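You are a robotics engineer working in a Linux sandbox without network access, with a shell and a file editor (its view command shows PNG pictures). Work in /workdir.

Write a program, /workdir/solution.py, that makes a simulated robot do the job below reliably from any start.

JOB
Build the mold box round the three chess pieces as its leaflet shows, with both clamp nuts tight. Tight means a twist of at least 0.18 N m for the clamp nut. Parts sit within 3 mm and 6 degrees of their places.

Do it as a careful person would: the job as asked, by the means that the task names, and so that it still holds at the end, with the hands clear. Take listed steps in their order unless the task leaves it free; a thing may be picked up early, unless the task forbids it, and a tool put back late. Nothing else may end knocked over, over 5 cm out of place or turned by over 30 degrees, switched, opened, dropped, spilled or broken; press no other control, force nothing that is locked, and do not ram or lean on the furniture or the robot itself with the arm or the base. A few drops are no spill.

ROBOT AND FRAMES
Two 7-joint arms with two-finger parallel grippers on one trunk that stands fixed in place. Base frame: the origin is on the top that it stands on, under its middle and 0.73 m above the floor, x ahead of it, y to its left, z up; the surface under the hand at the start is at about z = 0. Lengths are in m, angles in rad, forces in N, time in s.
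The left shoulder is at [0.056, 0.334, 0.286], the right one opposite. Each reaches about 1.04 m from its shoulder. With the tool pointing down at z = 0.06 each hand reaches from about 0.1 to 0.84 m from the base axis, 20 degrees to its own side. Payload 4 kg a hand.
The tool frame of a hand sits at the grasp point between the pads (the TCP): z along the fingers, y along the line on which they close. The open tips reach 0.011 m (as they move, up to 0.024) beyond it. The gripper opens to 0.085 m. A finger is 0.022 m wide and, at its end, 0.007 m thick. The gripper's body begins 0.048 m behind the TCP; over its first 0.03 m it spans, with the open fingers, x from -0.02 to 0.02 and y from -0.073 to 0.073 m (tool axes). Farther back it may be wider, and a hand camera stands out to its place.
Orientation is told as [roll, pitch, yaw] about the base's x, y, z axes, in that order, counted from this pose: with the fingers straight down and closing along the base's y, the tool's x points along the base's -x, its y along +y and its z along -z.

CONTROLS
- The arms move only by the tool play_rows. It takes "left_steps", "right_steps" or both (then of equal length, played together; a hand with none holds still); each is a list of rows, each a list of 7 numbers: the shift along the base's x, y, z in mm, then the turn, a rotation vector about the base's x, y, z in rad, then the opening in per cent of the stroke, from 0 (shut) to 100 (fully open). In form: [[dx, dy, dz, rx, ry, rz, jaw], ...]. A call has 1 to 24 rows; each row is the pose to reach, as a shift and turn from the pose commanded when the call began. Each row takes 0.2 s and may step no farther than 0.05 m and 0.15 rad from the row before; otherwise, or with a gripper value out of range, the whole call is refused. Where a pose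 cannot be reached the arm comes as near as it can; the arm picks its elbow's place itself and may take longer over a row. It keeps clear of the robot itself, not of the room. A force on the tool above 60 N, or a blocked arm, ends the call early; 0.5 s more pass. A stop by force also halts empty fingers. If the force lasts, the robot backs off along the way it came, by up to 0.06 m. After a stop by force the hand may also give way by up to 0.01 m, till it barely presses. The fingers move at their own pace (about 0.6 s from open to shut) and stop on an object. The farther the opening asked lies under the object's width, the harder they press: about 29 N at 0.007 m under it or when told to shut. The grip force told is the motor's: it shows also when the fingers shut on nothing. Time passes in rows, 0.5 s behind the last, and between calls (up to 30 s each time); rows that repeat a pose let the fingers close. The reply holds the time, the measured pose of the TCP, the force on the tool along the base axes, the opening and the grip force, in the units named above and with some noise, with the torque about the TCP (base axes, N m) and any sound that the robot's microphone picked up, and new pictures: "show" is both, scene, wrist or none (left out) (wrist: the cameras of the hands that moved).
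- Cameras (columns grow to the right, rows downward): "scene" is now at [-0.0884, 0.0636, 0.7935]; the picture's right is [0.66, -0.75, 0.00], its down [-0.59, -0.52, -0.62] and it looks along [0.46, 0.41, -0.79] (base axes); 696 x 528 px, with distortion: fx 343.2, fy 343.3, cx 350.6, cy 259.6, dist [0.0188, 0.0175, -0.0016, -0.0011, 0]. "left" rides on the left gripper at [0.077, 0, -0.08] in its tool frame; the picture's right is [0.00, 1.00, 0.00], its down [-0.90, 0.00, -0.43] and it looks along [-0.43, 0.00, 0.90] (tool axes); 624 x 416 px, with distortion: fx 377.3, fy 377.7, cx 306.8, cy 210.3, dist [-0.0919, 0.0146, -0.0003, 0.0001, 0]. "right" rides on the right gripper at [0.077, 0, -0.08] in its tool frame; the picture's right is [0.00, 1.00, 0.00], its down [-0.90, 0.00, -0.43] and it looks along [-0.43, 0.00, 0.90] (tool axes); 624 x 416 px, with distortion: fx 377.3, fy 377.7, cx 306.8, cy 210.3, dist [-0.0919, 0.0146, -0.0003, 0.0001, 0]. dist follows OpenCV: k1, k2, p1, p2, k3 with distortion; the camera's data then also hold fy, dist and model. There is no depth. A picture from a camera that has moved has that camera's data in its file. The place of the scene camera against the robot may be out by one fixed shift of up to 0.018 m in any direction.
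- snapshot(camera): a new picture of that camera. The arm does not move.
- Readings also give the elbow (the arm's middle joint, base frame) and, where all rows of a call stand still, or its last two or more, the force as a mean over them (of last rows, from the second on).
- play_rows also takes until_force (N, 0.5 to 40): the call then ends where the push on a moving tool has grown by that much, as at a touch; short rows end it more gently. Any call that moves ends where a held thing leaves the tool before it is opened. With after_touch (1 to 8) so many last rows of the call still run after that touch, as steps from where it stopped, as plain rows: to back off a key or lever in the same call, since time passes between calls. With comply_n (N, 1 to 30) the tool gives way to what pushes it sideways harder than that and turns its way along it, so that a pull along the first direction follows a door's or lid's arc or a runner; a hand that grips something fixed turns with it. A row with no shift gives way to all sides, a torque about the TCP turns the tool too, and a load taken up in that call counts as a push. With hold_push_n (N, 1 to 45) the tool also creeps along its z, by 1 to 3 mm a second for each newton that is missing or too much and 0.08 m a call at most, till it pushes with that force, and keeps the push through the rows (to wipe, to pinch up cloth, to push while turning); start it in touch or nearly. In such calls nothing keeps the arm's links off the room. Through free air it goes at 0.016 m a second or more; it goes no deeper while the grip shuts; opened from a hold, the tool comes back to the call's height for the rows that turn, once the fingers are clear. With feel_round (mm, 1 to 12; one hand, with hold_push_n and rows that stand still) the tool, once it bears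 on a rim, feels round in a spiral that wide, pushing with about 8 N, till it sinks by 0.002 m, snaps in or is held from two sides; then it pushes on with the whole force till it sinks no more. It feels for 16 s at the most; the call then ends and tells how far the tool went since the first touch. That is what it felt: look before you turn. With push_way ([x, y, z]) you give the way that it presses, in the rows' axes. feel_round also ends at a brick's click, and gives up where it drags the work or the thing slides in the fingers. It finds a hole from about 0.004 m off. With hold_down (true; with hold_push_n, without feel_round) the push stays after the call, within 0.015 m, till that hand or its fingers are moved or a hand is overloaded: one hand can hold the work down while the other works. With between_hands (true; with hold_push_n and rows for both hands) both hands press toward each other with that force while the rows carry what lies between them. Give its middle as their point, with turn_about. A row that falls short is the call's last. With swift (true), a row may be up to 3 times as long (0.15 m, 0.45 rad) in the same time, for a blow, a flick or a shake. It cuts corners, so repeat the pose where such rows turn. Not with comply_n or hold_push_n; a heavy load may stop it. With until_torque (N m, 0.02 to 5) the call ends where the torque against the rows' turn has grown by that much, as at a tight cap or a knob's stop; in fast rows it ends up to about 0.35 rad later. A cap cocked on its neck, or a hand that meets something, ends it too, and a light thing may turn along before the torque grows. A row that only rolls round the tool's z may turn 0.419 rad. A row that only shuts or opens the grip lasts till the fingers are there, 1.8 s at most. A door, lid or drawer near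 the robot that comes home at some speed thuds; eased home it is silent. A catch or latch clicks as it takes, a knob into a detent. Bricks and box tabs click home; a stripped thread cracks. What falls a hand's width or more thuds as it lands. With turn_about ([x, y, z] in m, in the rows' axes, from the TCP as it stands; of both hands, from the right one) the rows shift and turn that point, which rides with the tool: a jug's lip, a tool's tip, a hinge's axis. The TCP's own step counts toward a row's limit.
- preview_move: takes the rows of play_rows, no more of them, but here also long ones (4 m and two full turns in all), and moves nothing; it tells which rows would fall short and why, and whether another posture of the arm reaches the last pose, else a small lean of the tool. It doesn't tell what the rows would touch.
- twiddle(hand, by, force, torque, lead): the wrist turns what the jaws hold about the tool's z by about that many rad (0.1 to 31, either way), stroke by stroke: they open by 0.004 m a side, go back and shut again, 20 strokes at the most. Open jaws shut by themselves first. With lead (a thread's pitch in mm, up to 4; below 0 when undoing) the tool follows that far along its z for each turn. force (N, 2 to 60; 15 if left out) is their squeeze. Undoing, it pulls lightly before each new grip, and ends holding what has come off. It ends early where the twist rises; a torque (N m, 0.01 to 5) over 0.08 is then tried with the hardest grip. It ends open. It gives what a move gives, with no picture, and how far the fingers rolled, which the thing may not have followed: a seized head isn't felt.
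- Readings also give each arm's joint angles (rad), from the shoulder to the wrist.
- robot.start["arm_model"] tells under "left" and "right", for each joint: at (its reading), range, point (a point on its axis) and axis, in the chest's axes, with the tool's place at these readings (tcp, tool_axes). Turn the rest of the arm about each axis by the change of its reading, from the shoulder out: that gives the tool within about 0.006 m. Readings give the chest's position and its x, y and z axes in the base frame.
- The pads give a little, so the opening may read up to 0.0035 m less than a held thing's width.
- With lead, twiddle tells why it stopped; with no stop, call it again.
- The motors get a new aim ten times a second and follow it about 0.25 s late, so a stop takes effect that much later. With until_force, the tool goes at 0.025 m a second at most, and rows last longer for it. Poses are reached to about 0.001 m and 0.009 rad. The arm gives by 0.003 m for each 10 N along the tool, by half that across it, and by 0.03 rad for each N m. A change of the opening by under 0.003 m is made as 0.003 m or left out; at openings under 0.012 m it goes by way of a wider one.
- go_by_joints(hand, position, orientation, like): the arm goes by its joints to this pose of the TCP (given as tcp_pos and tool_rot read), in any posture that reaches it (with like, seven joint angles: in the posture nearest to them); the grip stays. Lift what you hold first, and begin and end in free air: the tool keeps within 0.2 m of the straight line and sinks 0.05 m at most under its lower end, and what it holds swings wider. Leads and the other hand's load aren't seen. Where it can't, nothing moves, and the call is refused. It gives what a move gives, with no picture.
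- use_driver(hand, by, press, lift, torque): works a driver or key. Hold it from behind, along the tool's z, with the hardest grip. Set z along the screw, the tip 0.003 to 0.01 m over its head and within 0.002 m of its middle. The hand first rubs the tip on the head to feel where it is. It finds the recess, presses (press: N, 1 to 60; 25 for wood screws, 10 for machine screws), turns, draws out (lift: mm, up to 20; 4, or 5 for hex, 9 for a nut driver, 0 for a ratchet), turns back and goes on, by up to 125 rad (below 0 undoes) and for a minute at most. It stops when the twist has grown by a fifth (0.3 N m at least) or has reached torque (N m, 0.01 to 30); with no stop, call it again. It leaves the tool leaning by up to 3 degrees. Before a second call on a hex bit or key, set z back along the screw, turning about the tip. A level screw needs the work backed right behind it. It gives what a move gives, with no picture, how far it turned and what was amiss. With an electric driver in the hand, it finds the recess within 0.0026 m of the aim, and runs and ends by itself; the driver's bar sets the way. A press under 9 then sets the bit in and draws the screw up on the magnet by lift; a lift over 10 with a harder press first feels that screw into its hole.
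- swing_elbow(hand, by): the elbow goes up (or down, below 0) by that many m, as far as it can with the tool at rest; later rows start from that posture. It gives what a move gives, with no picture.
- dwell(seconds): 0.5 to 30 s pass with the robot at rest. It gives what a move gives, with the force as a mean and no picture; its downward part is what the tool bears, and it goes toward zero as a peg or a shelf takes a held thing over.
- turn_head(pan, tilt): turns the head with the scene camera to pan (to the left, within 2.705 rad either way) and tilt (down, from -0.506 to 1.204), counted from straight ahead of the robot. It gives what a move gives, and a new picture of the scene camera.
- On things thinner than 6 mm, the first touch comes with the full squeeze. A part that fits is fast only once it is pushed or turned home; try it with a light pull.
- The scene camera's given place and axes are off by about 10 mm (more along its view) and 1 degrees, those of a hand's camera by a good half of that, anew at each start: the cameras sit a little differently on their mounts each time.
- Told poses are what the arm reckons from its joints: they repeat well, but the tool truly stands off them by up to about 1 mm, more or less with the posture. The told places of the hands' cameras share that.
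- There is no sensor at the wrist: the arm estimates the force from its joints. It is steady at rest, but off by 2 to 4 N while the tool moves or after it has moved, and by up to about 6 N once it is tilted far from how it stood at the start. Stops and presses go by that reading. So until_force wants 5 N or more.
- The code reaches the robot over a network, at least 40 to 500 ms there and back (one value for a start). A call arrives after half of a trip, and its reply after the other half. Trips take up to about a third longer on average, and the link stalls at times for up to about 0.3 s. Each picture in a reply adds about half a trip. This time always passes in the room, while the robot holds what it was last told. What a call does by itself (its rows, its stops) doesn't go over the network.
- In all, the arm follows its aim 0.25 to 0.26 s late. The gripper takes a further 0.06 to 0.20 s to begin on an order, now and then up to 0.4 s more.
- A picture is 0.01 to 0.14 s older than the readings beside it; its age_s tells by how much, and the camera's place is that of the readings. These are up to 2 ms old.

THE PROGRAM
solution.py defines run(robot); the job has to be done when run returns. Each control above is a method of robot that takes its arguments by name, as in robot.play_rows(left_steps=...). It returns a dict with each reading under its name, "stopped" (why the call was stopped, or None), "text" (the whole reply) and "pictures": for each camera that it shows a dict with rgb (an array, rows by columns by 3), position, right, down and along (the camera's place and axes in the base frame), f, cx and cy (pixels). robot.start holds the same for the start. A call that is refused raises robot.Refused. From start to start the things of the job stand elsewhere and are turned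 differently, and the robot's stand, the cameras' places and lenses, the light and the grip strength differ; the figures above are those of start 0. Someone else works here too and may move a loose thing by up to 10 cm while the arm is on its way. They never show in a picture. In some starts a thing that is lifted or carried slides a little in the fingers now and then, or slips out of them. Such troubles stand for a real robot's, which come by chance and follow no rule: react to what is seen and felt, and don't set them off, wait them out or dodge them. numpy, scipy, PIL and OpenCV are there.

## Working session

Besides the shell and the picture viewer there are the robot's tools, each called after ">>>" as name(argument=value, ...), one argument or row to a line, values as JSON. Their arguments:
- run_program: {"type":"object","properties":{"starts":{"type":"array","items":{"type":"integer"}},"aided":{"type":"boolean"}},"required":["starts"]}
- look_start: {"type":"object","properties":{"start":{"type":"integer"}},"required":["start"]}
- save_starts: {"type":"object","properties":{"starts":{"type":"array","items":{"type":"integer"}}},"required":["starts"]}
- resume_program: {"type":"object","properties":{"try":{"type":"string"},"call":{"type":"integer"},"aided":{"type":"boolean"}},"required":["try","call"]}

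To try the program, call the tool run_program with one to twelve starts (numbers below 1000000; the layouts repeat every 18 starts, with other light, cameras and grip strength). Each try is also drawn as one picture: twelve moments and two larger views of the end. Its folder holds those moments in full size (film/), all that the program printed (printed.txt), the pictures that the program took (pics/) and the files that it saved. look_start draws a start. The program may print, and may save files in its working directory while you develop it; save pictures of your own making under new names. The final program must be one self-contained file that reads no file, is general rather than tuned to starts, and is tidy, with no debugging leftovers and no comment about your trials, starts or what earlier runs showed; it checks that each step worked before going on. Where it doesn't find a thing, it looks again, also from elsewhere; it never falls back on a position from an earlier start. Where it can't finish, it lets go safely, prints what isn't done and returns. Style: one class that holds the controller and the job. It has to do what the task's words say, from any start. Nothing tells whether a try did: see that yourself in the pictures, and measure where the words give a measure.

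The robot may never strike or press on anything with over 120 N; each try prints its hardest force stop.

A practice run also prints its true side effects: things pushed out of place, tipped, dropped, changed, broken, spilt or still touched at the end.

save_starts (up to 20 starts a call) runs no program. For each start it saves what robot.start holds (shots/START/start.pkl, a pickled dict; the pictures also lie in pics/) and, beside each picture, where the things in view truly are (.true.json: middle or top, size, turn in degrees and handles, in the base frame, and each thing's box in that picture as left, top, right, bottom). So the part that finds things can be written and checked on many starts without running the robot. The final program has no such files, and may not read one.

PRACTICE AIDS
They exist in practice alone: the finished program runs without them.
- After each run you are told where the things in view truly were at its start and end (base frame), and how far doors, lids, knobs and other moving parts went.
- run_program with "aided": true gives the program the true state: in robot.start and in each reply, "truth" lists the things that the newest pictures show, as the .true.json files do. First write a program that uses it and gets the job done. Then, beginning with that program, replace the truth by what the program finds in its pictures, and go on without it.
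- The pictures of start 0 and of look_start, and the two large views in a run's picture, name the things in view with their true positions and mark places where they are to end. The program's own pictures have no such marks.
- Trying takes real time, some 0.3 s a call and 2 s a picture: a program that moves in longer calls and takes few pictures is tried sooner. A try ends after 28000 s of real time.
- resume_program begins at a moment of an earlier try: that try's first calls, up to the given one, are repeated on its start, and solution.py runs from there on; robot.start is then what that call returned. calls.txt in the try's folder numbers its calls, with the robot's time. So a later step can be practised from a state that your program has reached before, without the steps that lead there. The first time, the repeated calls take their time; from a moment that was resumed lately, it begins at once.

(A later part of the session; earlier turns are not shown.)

>>> run_program(
  starts=[6,0],
  aided=true,
)

```text
start 6: the program ran to its end; ended at 1919 s after 461 calls; force stops 0; side effects: none; picture: runs/012_start6/film.png
truly, at the start (base frame, m): mold base middle [0.357, 0.089, 0.049], turned -89.0 degrees; resin rook middle [0.429, -0.234, 0.025], turned 100.0 degrees; resin bishop middle [0.356, -0.09, 0.028], turned 82.0 degrees; resin pawn middle [0.214, -0.032, 0.022], turned -136.0 degrees; corner post middle [0.272, -0.063, 0.035], turned 61.0 degrees; corner post middle [0.242, -0.129, 0.035], turned -116.0 degrees; corner post middle [0.449, 0.264, 0.035], turned -106.0 degrees; corner post middle [0.33, -0.148, 0.035], turned 115.0 degrees; long wall middle [0.375, 0.425, 0.035], turned 0.0 degrees; long wall middle [0.375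, 0.345, 0.035], turned 0.0 degrees; short wall middle [0.375, 0.385, 0.035], turned 0.0 degrees; short wall middle [0.375, 0.305, 0.035], turned 0.0 degrees; top frame middle [0.225, 0.13, 0.016], turned -93.0 degrees; clamp nut middle [0.124, 0.238, 0.007], turned -155.0 degrees; leaflet middle [0.592, 0.098, 0.133], turned -87.0 degrees
truly, at the end (base frame, m): mold base middle [0.357, 0.087, 0.049], turned -89.0 degrees; resin rook middle [0.357, 0.126, 0.036], turned 56.0 degrees; resin bishop middle [0.357, 0.086, 0.039], turned 82.0 degrees; resin pawn middle [0.358, 0.048, 0.033], turned -151.0 degrees; corner post middle [0.322, 0.019, 0.043], turned 1.0 degrees; corner post middle [0.392, 0.156, 0.043], turned -179.0 degrees; corner post middle [0.32, 0.155, 0.043], turned -89.0 degrees; corner post middle [0.394, 0.02, 0.043], turned 91.0 degrees; long wall middle [0.393, 0.088, 0.047], turned -89.0 degrees; long wall middle [0.321, 0.086, 0.047], turned -89.0 degrees; short wall middle [0.358, 0.019, 0.047], turned 1.0 degrees; short wall middle [0.356, 0.155, 0.047], turned 1.0 degrees; top frame middle [0.357, 0.087, 0.082], turned -89.0 degrees; clamp nut middle [0.355, 0.189, 0.093], turned 171.0 degrees; clamp nut middle [0.359, -0.015, 0.093], turned 23.0 degrees; small thumb nut middle [0.278, -0.53, 0.084], turned -90.0 degrees
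1786 c146] travel right [0.354 0.189 0.141] [ 0.    0.   -2.34] J [ 0.98  0.83 -0.15  1.15  0.12  1.17 -0.32]
[444 t1786 c146]   base [355.5  86.   -0.4] [  0.2  -0.3 -89.1] 0.88 346 0.45 err [-0.7 -1.7 -0.9] yaw -0 tilt 0
[447 t1790 c146]    stopped twiddle the twist at the wrist rose to the torque asked for [0.3542, 0.1885, 0.1138] [0.9, 1.9, 0.3] 0.0389
[447 t1878 c146] twiddle right 2 0.3 (1.2083043279536694, True) .0]] | head pan, tilt: [-0.75, 0.998] | fingers rolled: 7.592 | strokes: 10 | stopped: the twist at the wrist rose to the torque asked for [354.2 188.5 113.8] [180.   -0.4  40.2]
[448 t1878 c146]       [(' base', array([-1.9,  1.5, 49. ]), -89.0, 0), ('frame', array([-2. ,  0.5, 82. ]), -89.0, 0), ('p nut', array([-103. ,    2.1,   93. ]), 171.0, 0), ('p nut', array([100.1,   0.9,  93. ]), 22.0, 0)]
[449 t1880 c151] plan nut (np.float64(1.58), ('right', np.float64(0.0), 22), array([ 0.357, -0.016]), array([0.102, 0.   ]))
[450 t1887 c151] travel right [ 0.357 -0.016  0.141] [ 0.    0.   -2.08] J [ 0.65  0.5  -0.22  1.8   0.14  0.85  0.12]
[451 t1887 c151]   base [356.2  86.3  -1.1] [ -0.   -0.  -89.5] 0.85 328 0.51 err [-0.7 -1.7 -1.6] yaw -0 tilt 0
[454 t1890 c151]    stopped twiddle the twist at the wrist rose to the torque asked for [0.358, -0.0159, 0.1144] [0.1, 2.5, -0.9] 0.0395
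[454 t1902 c151] twiddle right 2 0.3 (0.030557749073643906, True) 1.0]] | head pan, tilt: [-0.75, 0.998] | fingers rolled: 0.192 | strokes: 2 | stopped: the twist at the wrist rose to the torque asked for [358.  -15.9 114.4] [-179.9    0.2   50.2]
[455 t1902 c151]       [(' base', array([-0.7,  0.8, 49. ]), -89.0, 0), ('frame', array([-0.7,  0.8, 82. ]), -89.0, 0), ('p nut', array([-102.7,   -0.3,   93. ]), 171.0, 0), ('p nut', array([101.3,   1.8,  93. ]), 23.0, 0)]
[457 t1906 c151] travel right [0.327 0.046 0.201] [ 0.    0.3  -2.21] J [ 0.79  0.3  -0.21  1.94  0.13  0.61 -0.14]
[458 t1906 c152]   base [356.4  86.2  -0.1] [  0.   -0.  -89.3] 0.85 394 0.41 err [-0.6 -0.8 -0.6] yaw -0 tilt 0
[458 t1906 c152]   sits post [-0.068 -0.036] None
[458 t1906 c152]   sits short wall [-0.068  0.   ] None
[458 t1906 c152]   sits short wall [0.068 0.   ] None
[458 t1906 c152]   sits long wall [ 0.    -0.036] None
[458 t1906 c152]   sits long wall [0.    0.036] None
[458 t1906 c152]   sits nut [0.102 0.   ] None
[458 t1906 c152] inspected
[460 t1917 c152] unwind right [-1.585  0.218  0.01   1.248  0.     1.676 -0.007]
The mold box is built and clamped.
[461 t1919 c152] end

start 0: the program ran to its end; ended at 4882 s after 1747 calls; force stops 0; side effects: none; picture: runs/012_start0/film.png
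truly, at the start (base frame, m): mold base middle [0.365, 0.438, 0.049], turned -92.0 degrees; resin rook middle [0.317, 0.217, 0.025], turned -173.0 degrees; resin bishop middle [0.204, 0.129, 0.028], turned -50.0 degrees; resin pawn middle [0.454, 0.291, 0.022], turned -94.0 degrees; corner post middle [0.211, 0.559, 0.035], turned 72.0 degrees; corner post middle [0.118, 0.194, 0.035], turned -22.0 degrees; corner post middle [0.568, 0.151, 0.035], turned -161.0 degrees; corner post middle [0.343, 0.267, 0.035], turned 174.0 degrees; long wall middle [0.375, 0.725, 0.035], turned 0.0 degrees; long wall middle [0.375, 0.645, 0.035], turned 0.0 degrees; short wall middle [0.375, 0.685, 0.035], turned 0.0 degrees; short wall middle [0.375, 0.605, 0.035], turned 0.0 degrees; top frame middle [0.224, 0.354, 0.016], turned -85.0 degrees; clamp nut middle [0.348, 0.78, 0.007], turned 126.0 degrees; clamp nut middle [0.137, 0.569, 0.007], turned 85.0 degrees; small thumb nut middle [0.321, -0.202, 0.084], turned -90.0 degrees
truly, at the end (base frame, m): mold base middle [0.365, 0.438, 0.049], turned -92.0 degrees; resin rook middle [0.367, 0.476, 0.036], turned -145.0 degrees; resin bishop middle [0.365, 0.436, 0.039], turned 97.0 degrees; resin pawn middle [0.364, 0.399, 0.033], turned -96.0 degrees; corner post middle [0.399, 0.368, 0.043], turned 88.0 degrees; corner post middle [0.327, 0.372, 0.043], turned -2.0 degrees; corner post middle [0.398, 0.26, 0.01], turned 61.0 degrees; top frame middle [0.224, 0.354, 0.016], turned -85.0 degrees; clamp nut middle [0.348, 0.78, 0.007], turned 126.0 degrees; white insert carton middle [0.005, -0.715, 0.01], turned 4.0 degrees; brown flat box left front ear middle [0.171, -0.688, 0.002], turned to -0.0 degrees (shut 90.0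, open 0.0)
truly, parts that move: brown flat box inner wall turns from 90 (shut) to 0 (open) degrees: -0 at the start, -0 to -0 on the way, -0 at the end; brown flat box wall top turns from 90 (shut) to 0 (open) degrees: -0 at the start, -0 to -0 on the way, -0 at the end; brown flat box right front ear turns from 90 (shut) to 0 (open) degrees: -0 at the start, -0 to -0 on the way, -0 at the end; brown flat box right side turns from 90 (shut) to 0 (open) degrees: 0 at the start, 0 to 0 on the way, 0 at the end; brown flat box front wall turns from 90 (shut) to 0 (open) degrees: -0 at the start, -0 to -0 on the way, -0 at the end; brown flat box left front ear turns from 90 (shut) to 0 (open) degrees: -0 at the start, -0 to -0 on the way, -0 at the end
270] unwind left [-0.003  0.201 -0.061  1.271  0.014  1.67  -0.002]
[1708 t4777 c271] unwind left [-0.005  0.201 -0.061  1.271  0.014  1.67  -0.002]
[1709 t4778 c271] unwind left [-0.005  0.201 -0.061  1.271  0.014  1.67  -0.002]
the left hand found no way
[1709 t4778 c271] scan [0.765 0.438 0.   ]
[1710 t4780 c271] unwind left [-0.044  0.202 -0.033  1.269  0.007  1.67   0.005]
[1711 t4781 c272] unwind left [-0.044  0.202 -0.033  1.269  0.009  1.67   0.005]
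[1712 t4783 c272] unwind left [-0.044  0.202 -0.033  1.269  0.009  1.67   0.005]
the left hand found no way
[1713 t4786 c272] travel left [0.7   0.109 0.187] [ 0.    0.6  -2.21] J [ 0.68  0.96  0.24  0.89  0.43  1.27 -1.61]
[1714 t4786 c272] scan [0.765 0.198 0.   ]
[1716 t4797 c273] unwind left [-0.574  0.208  0.038  1.26  -0.01   1.676  0.021]
[1717 t4798 c273] unwind left [-0.572  0.208  0.038  1.262 -0.01   1.676  0.021]
[1718 t4800 c273] unwind left [-0.574  0.208  0.038  1.262 -0.01   1.676  0.021]
the left hand found no way
[1720 t4806 c273] travel left [0.592 0.721 0.173] [0.   0.91 2.9 ] J [-1.11  0.82 -0.21  1.5  -1.07  0.8   2.01]
[1721 t4806 c274] scan [0.765 0.678 0.   ]
[1724 t4815 c274] travel left [ 0.394 -0.003  0.201] [-0.    0.3   0.94] J [ 0.27  0.54 -0.47  1.61 -0.09  1.03  1.57]
[1725 t4815 c274] scan [ 0.365 -0.042  0.   ]
[1728 t4825 c274] travel left [0.336 0.878 0.201] [ 0.    0.3  -2.21] J [-0.9   0.62  0.4   1.42 -0.4   0.87  0.48]
[1729 t4825 c274] scan [0.365 0.918 0.   ]
[1732 t4837 c275] travel left [ 0.214 -0.035  0.201] [-0.    0.3   0.15] J [ 0.67  0.45 -0.4   1.74 -0.13  1.1   2.01]
[1733 t4837 c275] scan [ 0.165 -0.042  0.   ]
[1736 t4850 c275] travel left [0.153 0.87  0.201] [ 0.    0.31 -1.81] J [-1.13  0.48  0.42  1.68 -0.35  0.74  0.38]
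[1737 t4850 c276] scan [0.165 0.918 0.   ]
[1740 t4862 c276] travel left [ 0.469 -0.057  0.229] [ 0.   -0.29  0.15] J [ 0.64  0.59 -0.42  1.4   0.55  1.12  1.78]
[1741 t4862 c276] scan [ 0.565 -0.042  0.   ]
[1743 t4871 c276] travel left [0.523 0.892 0.201] [ 0.    0.31 -2.6 ] J [-0.78  0.91  0.4   0.84 -0.48  1.17  0.58]
[1744 t4871 c276] scan [0.565 0.918 0.   ]
no post was found
[1746 t4880 c276] unwind left [-1.573  0.218  0.054  1.248 -0.012  1.679  0.03 ]
Not done: a post is not in place; a short wall is not in place; a short wall is not in place; a long wall is not in place; a long wall is not in place; a frame is not in place; a nut is not in place; a nut is not in place; the clamp nuts are not tight
[1747 t4882 c276] end
```

```bash
cd /workdir && grep -v "travel\|unwind\|find_base" runs/012_start0/printed.txt | cut -c1-230 | head -190
```

```text
[ 38 t130 c10] mounts {'left': '[-1.5 -3.3 -5.7] [-0.  -0.5 -0.1]', 'right': '[ 4.8  0.1 -0.1] [ 0.3  0.6 -0.2]'}
[ 38 t130 c10]    leaflet [480. 388.   0.] [  0.   0. -84.] False err [-20.  -22.9  -0.5] yaw 4 tilt 0
[ 38 t130 c10]    leaflet [ 468. -236.    0.] [  0.   0. -88.] False err [ -31.6 -653.6   -0.5] yaw 0 tilt 0
[ 38 t130 c10]    base [365.  437.5   0. ] [  0.    0.  -92.3] False err [-0.  -0.5 -0.5] yaw -0 tilt 0
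[ 64 t213 c18] scan [0.165 0.437 0.   ]
[ 67 t223 c19] scan [0.565 0.437 0.   ]
[ 70 t229 c19] scan [0.365 0.197 0.   ]
[ 72 t234 c20] scan [0.365 0.677 0.   ]
[ 72 t234 c20]    leaflet [501.1 416.2   1.3] [ -1.2   0.6 -87.4] False err [ 4.3 -1.6 -1.3] yaw 1 tilt 0
[ 72 t234 c20]    leaflet [ 482.2 -235.4    0. ] [ -1.3  -1.4 -90.4] False err [ -14.3 -654.1   -2.8] yaw -2 tilt 0
[ 72 t234 c20]    base [365.  437.5   0. ] [  0.    0.  -92.3] False err [-0.  -0.5 -0.5] yaw -0 tilt 0
[ 72 t234 c20]    frame [223.6 354.2  11.6] [ 0.7  5.  94.6] False err [-0.4  0.5 -0.4] yaw 180 tilt 4
[ 72 t234 c20]    nut [138.  568.6  -0.1] [-0. -0.  0.] False err [ 1.  -0.4 -0.1] yaw -85 tilt 0
[ 72 t234 c20]    post [342.3 266.9  -0. ] [ -0.   -0.  172.6] True err [-0.7 -0.1 -0.5] yaw -1 tilt 0
[ 72 t234 c20]    pawn [452.9 291.1  -0.1] [-0. -0.  0.] True err [-1.1  0.1  0.1] yaw 94 tilt 0
[ 72 t234 c20]    rook [316.7 217.3   0. ] [-0. -0. -0.] False err [-0.3  0.3 -1.5] yaw 173 tilt 0
[ 72 t234 c20]    post [209.9 558.2  -0.1] [ 0.  -0.  71.9] False err [-1.1 -0.8 -0.6] yaw -0 tilt 0
[ 72 t234 c20]    bishop [202.9 128.8  -0. ] [-0.  0. -0.] False err [-1.1 -0.2 -0.5] yaw 50 tilt 0
[ 72 t234 c20]    rack [374.3 664.1  -0.1] [-0.   0.  -0.1] False 
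[ 72 t234 c20]    short wall [374.2 604.2   3.9] [-0.   0.  -0.1] False err [-0.8 -0.8 -0.1] yaw -0 tilt 0
[ 72 t234 c20]    long wall [374.3 644.2   3.9] [-0.   0.  -0.1] False err [-0.7 -0.8 -0.1] yaw -0 tilt 0
[ 72 t234 c20]    short wall [374.3 684.2   3.9] [-0.   0.  -0.1] False err [-0.7 -0.8 -0.1] yaw -0 tilt 0
[ 72 t234 c20]    long wall [374.4 724.2   3.9] [-0.   0.  -0.1] False err [-0.6 -0.8 -0.1] yaw -0 tilt 0
[ 72 t234 c20]    post [117.1 193.5   0. ] [  0.   -0.  -22.1] False err [-0.9 -0.5 -0.5] yaw -0 tilt 0
[ 72 t234 c20]    post [567.6 150.8  -0. ] [   0.     0.  -160.3] False err [-0.4 -0.2 -0.5] yaw 1 tilt 0
[ 72 t234 c20]    nut [348.4 779.4  -0. ] [-0.  0.  0.] False err [ 0.4 -0.6 -0. ] yaw -126 tilt 0
[ 72 t234 c23] plan rook (np.float64(1.26), ('left', np.float64(0.0), 18), array([0.317, 0.217]), array([-0.039,  0.   ]))
[ 75 t243 c23] measure rook True [317.4 216.4   0.1] [-0.  0.  0.] err [ 0.4 -0.6 -1.4] yaw 173 tilt 0
[ 75 t243 c25] plan rook (np.float64(1.2), ('left', np.float64(0.0), 18), array([0.317, 0.216]), array([-0.039,  0.   ]))
[ 78 t252 c25]   shows rook True [0.4 0.4 0.1] err [ 0.8 -0.2 -1.3] yaw 173 tilt 0
[ 81 t259 c25] picked rook width 0.0264 grip [-0.7  0.5 53.9] [179.8  -0.   90. ]
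[ 83 t262 c25]   base [365.  437.6  -0.2] [ -0.    0.  -92.3] 1.0 368 0.22 err [ 0.  -0.5 -0.7] yaw -0 tilt 0
[ 83 t262 c25]   grip [-1.2  0.2 53.8] [179.8  -0.   90. ] 0.97 109 0.26 w 0.0264 err [ 0.5 -0.8 -0.4] yaw 173 tilt 0
[ 85 t266 c25]   base [365.3 437.5  -0.5] [ -0.2   0.  -92.3] 1.0 274 0.22 err [ 0.5 -0.6 -1. ] yaw -0 tilt 0
[ 85 t266 c25]   grip [-0.6  0.3 53.6] [180.  -0.  90.] 0.88 111 0.46 w 0.0264 err [ 0.9 -0.7 -0.3] yaw 173 tilt 0
[ 87 t270 c25] inserted rook None [-0.2, 0.8, 5.6]
[ 90 t274 c26]   base [365.2 437.8  -0.1] [ -0.1  -0.  -92.3] 0.94 382 0.31 err [ 0.3 -0.2 -0.6] yaw -0 tilt 0
[ 90 t274 c26] filled [('resin rook', array([-38.2,   0.3,  36. ]), 0, [0.011, 0.06])]
[ 90 t274 c28] plan bishop (np.float64(1.44), ('left', np.float64(-0.17453292519943295), 9), array([0.203, 0.128]), array([0.002, 0.   ]))
[ 95 t288 c29] measure bishop True [202.9 129.1  -0.1] [0. 0. 0.] err [-1.1  0.1 -0.6] yaw 50 tilt 0
[ 95 t288 c31] plan bishop (np.float64(1.38), ('left', np.float64(-0.17453292519943295), 8), array([0.203, 0.129]), array([0.002, 0.   ]))
[ 98 t298 c31]   shows bishop True [ 0.3  0.2 -0.3] err [-0.8  0.2 -0.9] yaw 50 tilt 0
[101 t306 c31] picked bishop width 0.0176 grip [ 6.9 -0.  50.2] [171.3   5.3 -60.2]
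[103 t312 c31]   base [365.1 437.2  -0.2] [ -0.    0.1 -92.3] 0.97 286 0.23 err [ 0.1 -0.8 -0.7] yaw -0 tilt 0
[103 t312 c31]   grip [ 6.3  0.2 50.5] [171.4   5.3 -60.2] 0.92 171 0.41 w 0.0176 err [ 0.7 -1.4 -1.2] yaw 51 tilt 0
[105 t315 c32]   base [365.5 437.3  -0.7] [ -0.1  -0.  -92.3] 0.92 274 0.26 err [ 0.5 -0.7 -1.2] yaw -0 tilt 0
[105 t315 c32]   grip [ 7.   0.3 49.5] [171.1   5.5 -60.2] 0.74 122 0.74 w 0.0176 err [ 1.  -0.3  0.1] yaw 50 tilt 0
[107 t319 c32] inserted bishop None [1.8, 1.2, 5.2]
[110 t324 c32]   base [365.4 437.1  -0.1] [ -0.    0.  -92.3] 0.94 265 0.31 err [ 0.4 -0.9 -0.6] yaw -0 tilt 0
[110 t324 c32] filled [('resin bishop', array([ 1.2, -0.4, 39. ]), 0, [0.011, 0.066])]
[110 t324 c33] plan pawn (np.float64(0.96), ('left', np.float64(0.0), 16), array([0.454, 0.29 ]), array([0.039, 0.   ]))
[112 t328 c34] measure pawn True [453.6 290.1  -0.2] [-0.  0.  0.] err [-0.4 -0.8  0. ] yaw 94 tilt 0
[112 t328 c35] plan pawn (np.float64(0.94), ('left', np.float64(0.0), 19), array([0.454, 0.29 ]), array([0.039, 0.   ]))
[114 t334 c36] measure pawn True [454.1 290.1  -0.2] [-0. -0.  0.] err [ 0.1 -0.9 -0. ] yaw 94 tilt 0
[114 t334 c37] plan pawn (np.float64(0.92), ('left', np.float64(0.0), 19), array([0.454, 0.29 ]), array([0.039, 0.   ]))
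[117 t342 c37]   shows pawn True [ 0.5  0.  -0.3] err [ 0.5 -0.8 -0.3] yaw 94 tilt 0
[120 t350 c37] picked pawn width 0.0176 grip [ 0.2  0.1 44.5] [179.8   0.2 105. ]
[122 t352 c37]   base [365.2 437.5  -0.2] [ -0.    0.  -92.3] 1.0 255 0.15 err [ 0.2 -0.5 -0.7] yaw -0 tilt 0
[122 t352 c37]   grip [ 0.4 -0.3 44.8] [179.6   0.1 105. ] 0.99 104 0.25 w 0.0176 err [ 0.9 -0.3 -1. ] yaw 93 tilt 1
[124 t356 c37]   base [365.5 437.3  -0.6] [ -0.2   0.  -92.3] 0.93 256 0.29 err [ 0.6 -0.7 -1.1] yaw -0 tilt 0
[124 t356 c37]   grip [ 0.4  0.9 44.3] [179.8   0.  105. ] 0.83 105 0.6 w 0.0176 err [ 1.  -1.4 -0.7] yaw 94 tilt 0
[126 t360 c37] inserted pawn None [1.0, 0.3, 4.5]
[129 t364 c37]   base [365.1 437.1  -0.6] [ -0.1   0.1 -92.3] 0.97 237 0.22 err [ 0.2 -1.  -1.1] yaw -0 tilt 0
[129 t364 c37] filled [('resin pawn', array([38.1,  0.4, 33. ]), 0, [0.011, 0.056])]
[129 t364 c38] plan post (np.float64(1.05), ('left', np.float64(0.0), 1), array([0.343, 0.267]), array([0.068, 0.036]))
[131 t368 c39] measure post True [343.3 266.8   0. ] [ -0.    0.  174.5] err [ 0.3 -0.2 -0.5] yaw 0 tilt 0
[131 t368 c39] plan post (np.float64(1.06), ('left', np.float64(0.0), 1), array([0.343, 0.267]), array([0.068, 0.036]))
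[134 t375 c39]   shows post True [-0.1  0.1 -0.1] err [ 0.3 -0.  -0.6] yaw 0 tilt 0
[137 t383 c39] picked post width 0.02 grip [-0.1 -0.2 69.4] [-179.9    0.1  -90.1]
[138 t383 c39]    stopped play_rows stopped in row 15 (left hand): the held thing left the tool; the commanded pose is now the measured one [0.3964, 0.3657, 0.1808] [1.5, 0.4, 1.7] 0.0
the post slipped out of the fingers
[141 t392 c40]   base [365.  437.7   0.1] [  0.   -0.  -92.3] 1.0 338 0.24 err [-0.  -0.3 -0.4] yaw -0 tilt 0
[141 t392 c40] inspected
[141 t392 c41] plan post (np.float64(1.21), ('left', np.float64(0.0), 1), array([0.21 , 0.558]), array([0.068, 0.036]))
[143 t397 c41] measure post True [210.1 558.5  -0.1] [ 0.  -0.  72.6] err [-0.9 -0.5 -0.6] yaw 1 tilt 0
[143 t397 c41] plan post (np.float64(1.18), ('left', np.float64(0.0), 1), array([0.21 , 0.559]), array([0.068, 0.036]))
[146 t404 c41]   shows post True [ 0.2 -0.2 -0.1] err [-0.7 -0.7 -0.6] yaw 0 tilt 0
[149 t412 c41] picked post width 0.02 grip [-0.3  0.3 69.8] [-179.7   -0.   -90. ]
[151 t415 c42]   base [364.7 437.3  -0.2] [  0.1  -0.1 -92.3] 0.88 329 0.35 err [-0.4 -0.7 -0.7] yaw -0 tilt 0
[151 t415 c42]   grip [-0.8  0.4 70. ] [-179.6    0.2  -90. ] 0.98 144 0.12 w 0.02 err [-0.8 -0.2 -0.5] yaw -0 tilt 0
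[153 t419 c42]   base [364.5 437.    0.1] [  0.1  -0.1 -92.2] 0.91 233 0.37 err [-0.6 -1.  -0.4] yaw -0 tilt 0
[153 t419 c42]   grip [-0.9  0.5 69.6] [-179.6    0.2  -90. ] 1.0 142 0.16 w 0.02 err [-0.5 -0.8 -0.5] yaw -0 tilt 0
[155 t423 c42] inserted post None [0.1, 0.9, 4.5]
[158 t427 c42]   base [364.6 437.3  -0.2] [  0.1   0.1 -92.4] 0.87 316 0.44 err [-0.6 -0.8 -0.7] yaw -0 tilt 0
[158 t427 c42] filled [('corner post', array([67.8, 37.3, 43. ]), 0, [0.008, 0.077]), ('corner post', array([ 253.2, -236.3,   35. ]), 0, [0.0, 0.069]), ('corner post', array([277.6, 215.1,  35. ]), 0, [0.0, 0.069]), ('corner post
[158 t427 c42] plan post (np.float64(1.3), ('left', np.float64(-0.17453292519943295), 3), array([0.568, 0.15 ]), array([-0.068, -0.036]))
[160 t432 c43] measure post True [567.6 151.3  -0. ] [   0.     0.  -160.6] err [-0.4  0.3 -0.5] yaw 0 tilt 0
[160 t432 c43] plan post (np.float64(1.29), ('left', np.float64(-0.17453292519943295), 3), array([0.568, 0.151]), array([-0.068, -0.036]))
[163 t438 c43]   shows post True [-0.   0.3 -0.1] err [-0.4  0.7 -0.6] yaw 0 tilt 0
[166 t446 c43] picked post width 0.02 grip [ 9.8 -0.6 69.2] [-170.3   -0.2   89.9]
[168 t451 c43]   base [364.8 437.1  -0.5] [ -0.    0.1 -92.3] 0.81 248 0.5 err [-0.1 -1.  -1. ] yaw -0 tilt 0
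[168 t451 c43]   grip [10.1  0.3 69.1] [-170.2   -0.4   89.9] 0.99 171 0.14 w 0.02 err [-0.5 -0.7 -0.2] yaw 1 tilt 1
[170 t454 c43]   base [364.3 437.   -0.6] [  0.1   0.  -92.3] 0.87 243 0.4 err [-0.8 -1.  -1.1] yaw -0 tilt 0
[170 t454 c43]   grip [ 9.6  0.1 69. ] [-170.3   -0.3   89.9] 0.95 168 0.26 w 0.02 err [-0.8 -0.2 -0.5] yaw 1 tilt 0
[172 t459 c43] inserted post None [1.2, 1.9, 3.1]
[175 t463 c44]   base [364.5 437.2  -0.4] [  0.1  -0.1 -92.3] 0.72 296 0.63 err [-0.5 -0.7 -0.9] yaw -0 tilt 0
[175 t463 c44] filled [('corner post', array([67.8, 37.2, 43. ]), 0, [0.008, 0.077]), ('corner post', array([ 252.9, -236.5,   35. ]), 0, [0.0, 0.069]), ('corner post', array([-68.4, -35.3,  43. ]), 0, [0.008, 0.077]), ('corner po
[175 t463 c44] plan post (np.float64(2.89), ('right', np.float64(0.3490658503988659), 3), array([0.117, 0.194]), array([ 0.068, -0.036]))
[182 t484 c44] measure post True [117.5 194.1   0. ] [  0.   -0.  -22.3] err [-0.5  0.1 -0.5] yaw -0 tilt 0
[182 t484 c45] plan post (np.float64(2.42), ('right', np.float64(0.3490658503988659), 3), array([0.118, 0.194]), array([ 0.068, -0.036]))
[185 t491 c45]   shows post True [ 0.3 -0.2 -0.1] err [-0.2 -0.1 -0.6] yaw -0 tilt 0
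[188 t499 c45] picked post width 0.02 grip [-19.7  -0.   65.7] [159.8   0.   89.9]
[191 t504 c45]   base [365.  437.8  -0.2] [ -0.2   0.1 -92.3] 0.94 249 0.31 err [ 0.1 -0.3 -0.7] yaw -0 tilt 0
[191 t504 c45]   grip [-19.2  -0.4  65.7] [159.8   0.   89.9] 1.0 100 0.11 w 0.02 err [-0.6 -0.1  0.2] yaw -0 tilt 1
[193 t508 c45]   base [364.8 437.5  -0.2] [ -0.1   0.1 -92.3] 0.77 248 0.58 err [-0.1 -0.6 -0.7] yaw -0 tilt 0
[193 t508 c45]   grip [-19.3  -0.6  65.7] [159.8  -0.   89.9] 0.95 99 0.25 w 0.02 err [-0.1 -0.3 -0.6] yaw -0 tilt 1
[195 t512 c45] inserted post None [-1.1, 2.4, 2.9]
[198 t516 c45]   base [364.9 437.7  -0.5] [ -0.2   0.  -92.3] 0.9 333 0.39 err [ 0.  -0.3 -1. ] yaw -0 tilt 0
[198 t516 c45] filled [('corner post', array([68.3, 36.9, 43. ]), 0, [0.008, 0.077]), ('corner post', array([ 67.2, -35.2,  43. ]), 0, [0.008, 0.077]), ('corner post', array([-67.9, -35.7,  43. ]), 0, [0.008, 0.077]), ('corner pos
[204 t538 c45] scan [0.365 0.438 0.   ]
[208 t552 c46] scan [0.165 0.438 0.   ]
[211 t560 c46] scan [0.565 0.438 0.   ]
[215 t573 c47] scan [0.365 0.198 0.   ]
[219 t584 c47] scan [0.365 0.678 0.   ]
[223 t596 c48] scan [0.165 0.198 0.   ]
[227 t617 c48] scan [0.165 0.678 0.   ]
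[230 t626 c49] scan [0.565 0.198 0.   ]
[232 t632 c49] scan [0.565 0.678 0.   ]
[235 t640 c50] scan [0.765 0.438 0.   ]
[237 t645 c50] scan [0.765 0.198 0.   ]
[239 t650 c51] scan [0.765 0.678 0.   ]
[243 t660 c51] scan [ 0.365 -0.042  0.   ]
[246 t667 c51] scan [0.365 0.918 0.   ]
[250 t679 c52] scan [ 0.165 -0.042  0.   ]
[254 t691 c52] scan [0.165 0.918 0.   ]
[257 t699 c53] scan [ 0.565 -0.042  0.   ]
[260 t707 c53] scan [0.565 0.918 0.   ]
[262 t714 c54] scan [0.365 0.438 0.   ]
[266 t727 c54] scan [0.165 0.438 0.   ]
[269 t735 c55] scan [0.565 0.438 0.   ]
[273 t749 c55] scan [0.365 0.198 0.   ]
[275 t754 c56] scan [0.365 0.678 0.   ]
[279 t763 c56] scan [0.165 0.198 0.   ]
[281 t770 c56] scan [0.165 0.678 0.   ]
[283 t775 c57] scan [0.565 0.198 0.   ]
[285 t781 c57] scan [0.565 0.678 0.   ]
the left hand found no way
[289 t793 c58] scan [0.765 0.438 0.   ]
the left hand found no way
[294 t801 c59] scan [0.765 0.198 0.   ]
the left hand found no way
[301 t820 c60] scan [0.765 0.678 0.   ]
[305 t830 c61] scan [ 0.365 -0.042  0.   ]
[309 t839 c61] scan [0.365 0.918 0.   ]
[313 t851 c62] scan [ 0.165 -0.042  0.   ]
[317 t864 c62] scan [0.165 0.918 0.   ]
[321 t876 c63] scan [ 0.565 -0.042  0.   ]
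[324 t886 c63] scan [0.565 0.918 0.   ]
no post was found
[326 t893 c63]   base [365.  437.5   0.2] [  0.   -0.  -92.3] 0.84 300 0.52 err [ 0.  -0.5 -0.3] yaw -0 tilt 0
[326 t893 c64] inspected
[329 t902 c64] scan [0.365 0.438 0.   ]
[333 t914 c64] scan [0.165 0.438 0.   ]
[335 t920 c65] scan [0.565 0.438 0.   ]
[337 t924 c65] scan [0.365 0.198 0.   ]
[339 t930 c65] scan [0.365 0.678 0.   ]
[342 t940 c66] scan [0.165 0.198 0.   ]
[346 t950 c66] scan [0.165 0.678 0.   ]
[349 t957 c66] scan [0.565 0.198 0.   ]
[351 t964 c67] scan [0.565 0.678 0.   ]
[353 t969 c68] scan [0.765 0.438 0.   ]
[355 t974 c68] scan [0.765 0.198 0.   ]
[357 t978 c69] scan [0.765 0.678 0.   ]
[360 t988 c69] scan [ 0.365 -0.042  0.   ]
[364 t999 c69] scan [0.365 0.918 0.   ]
[368 t1010 c70] scan [ 0.165 -0.042  0.   ]
[372 t1024 c70] scan [0.165 0.918 0.   ]
[376 t1034 c71] scan [ 0.565 -0.042  0.   ]
[379 t1042 c71] scan [0.565 0.918 0.   ]
[381 t1049 c72] scan [0.365 0.438 0.   ]
[385 t1063 c72] scan [0.165 0.438 0.   ]
[388 t1071 c73] scan [0.565 0.438 0.   ]
[392 t1085 c73] scan [0.365 0.198 0.   ]
[394 t1091 c74] scan [0.365 0.678 0.   ]
[398 t1100 c74] scan [0.165 0.198 0.   ]
[400 t1106 c75] scan [0.165 0.678 0.   ]
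[402 t1112 c75] scan [0.565 0.198 0.   ]
[404 t1118 c75] scan [0.565 0.678 0.   ]
the left hand found no way
[408 t1129 c76] scan [0.765 0.438 0.   ]
the left hand found no way
the left hand found no way
[414 t1140 c78] scan [0.765 0.198 0.   ]
the left hand found no way
[419 t1150 c79] scan [0.765 0.678 0.   ]
[422 t1158 c80] scan [ 0.365 -0.042  0.   ]
[425 t1167 c80] scan [0.365 0.918 0.   ]
[429 t1179 c80] scan [ 0.165 -0.042  0.   ]
[433 t1192 c81] scan [0.165 0.918 0.   ]
[437 t1206 c82] scan [ 0.565 -0.042  0.   ]
```

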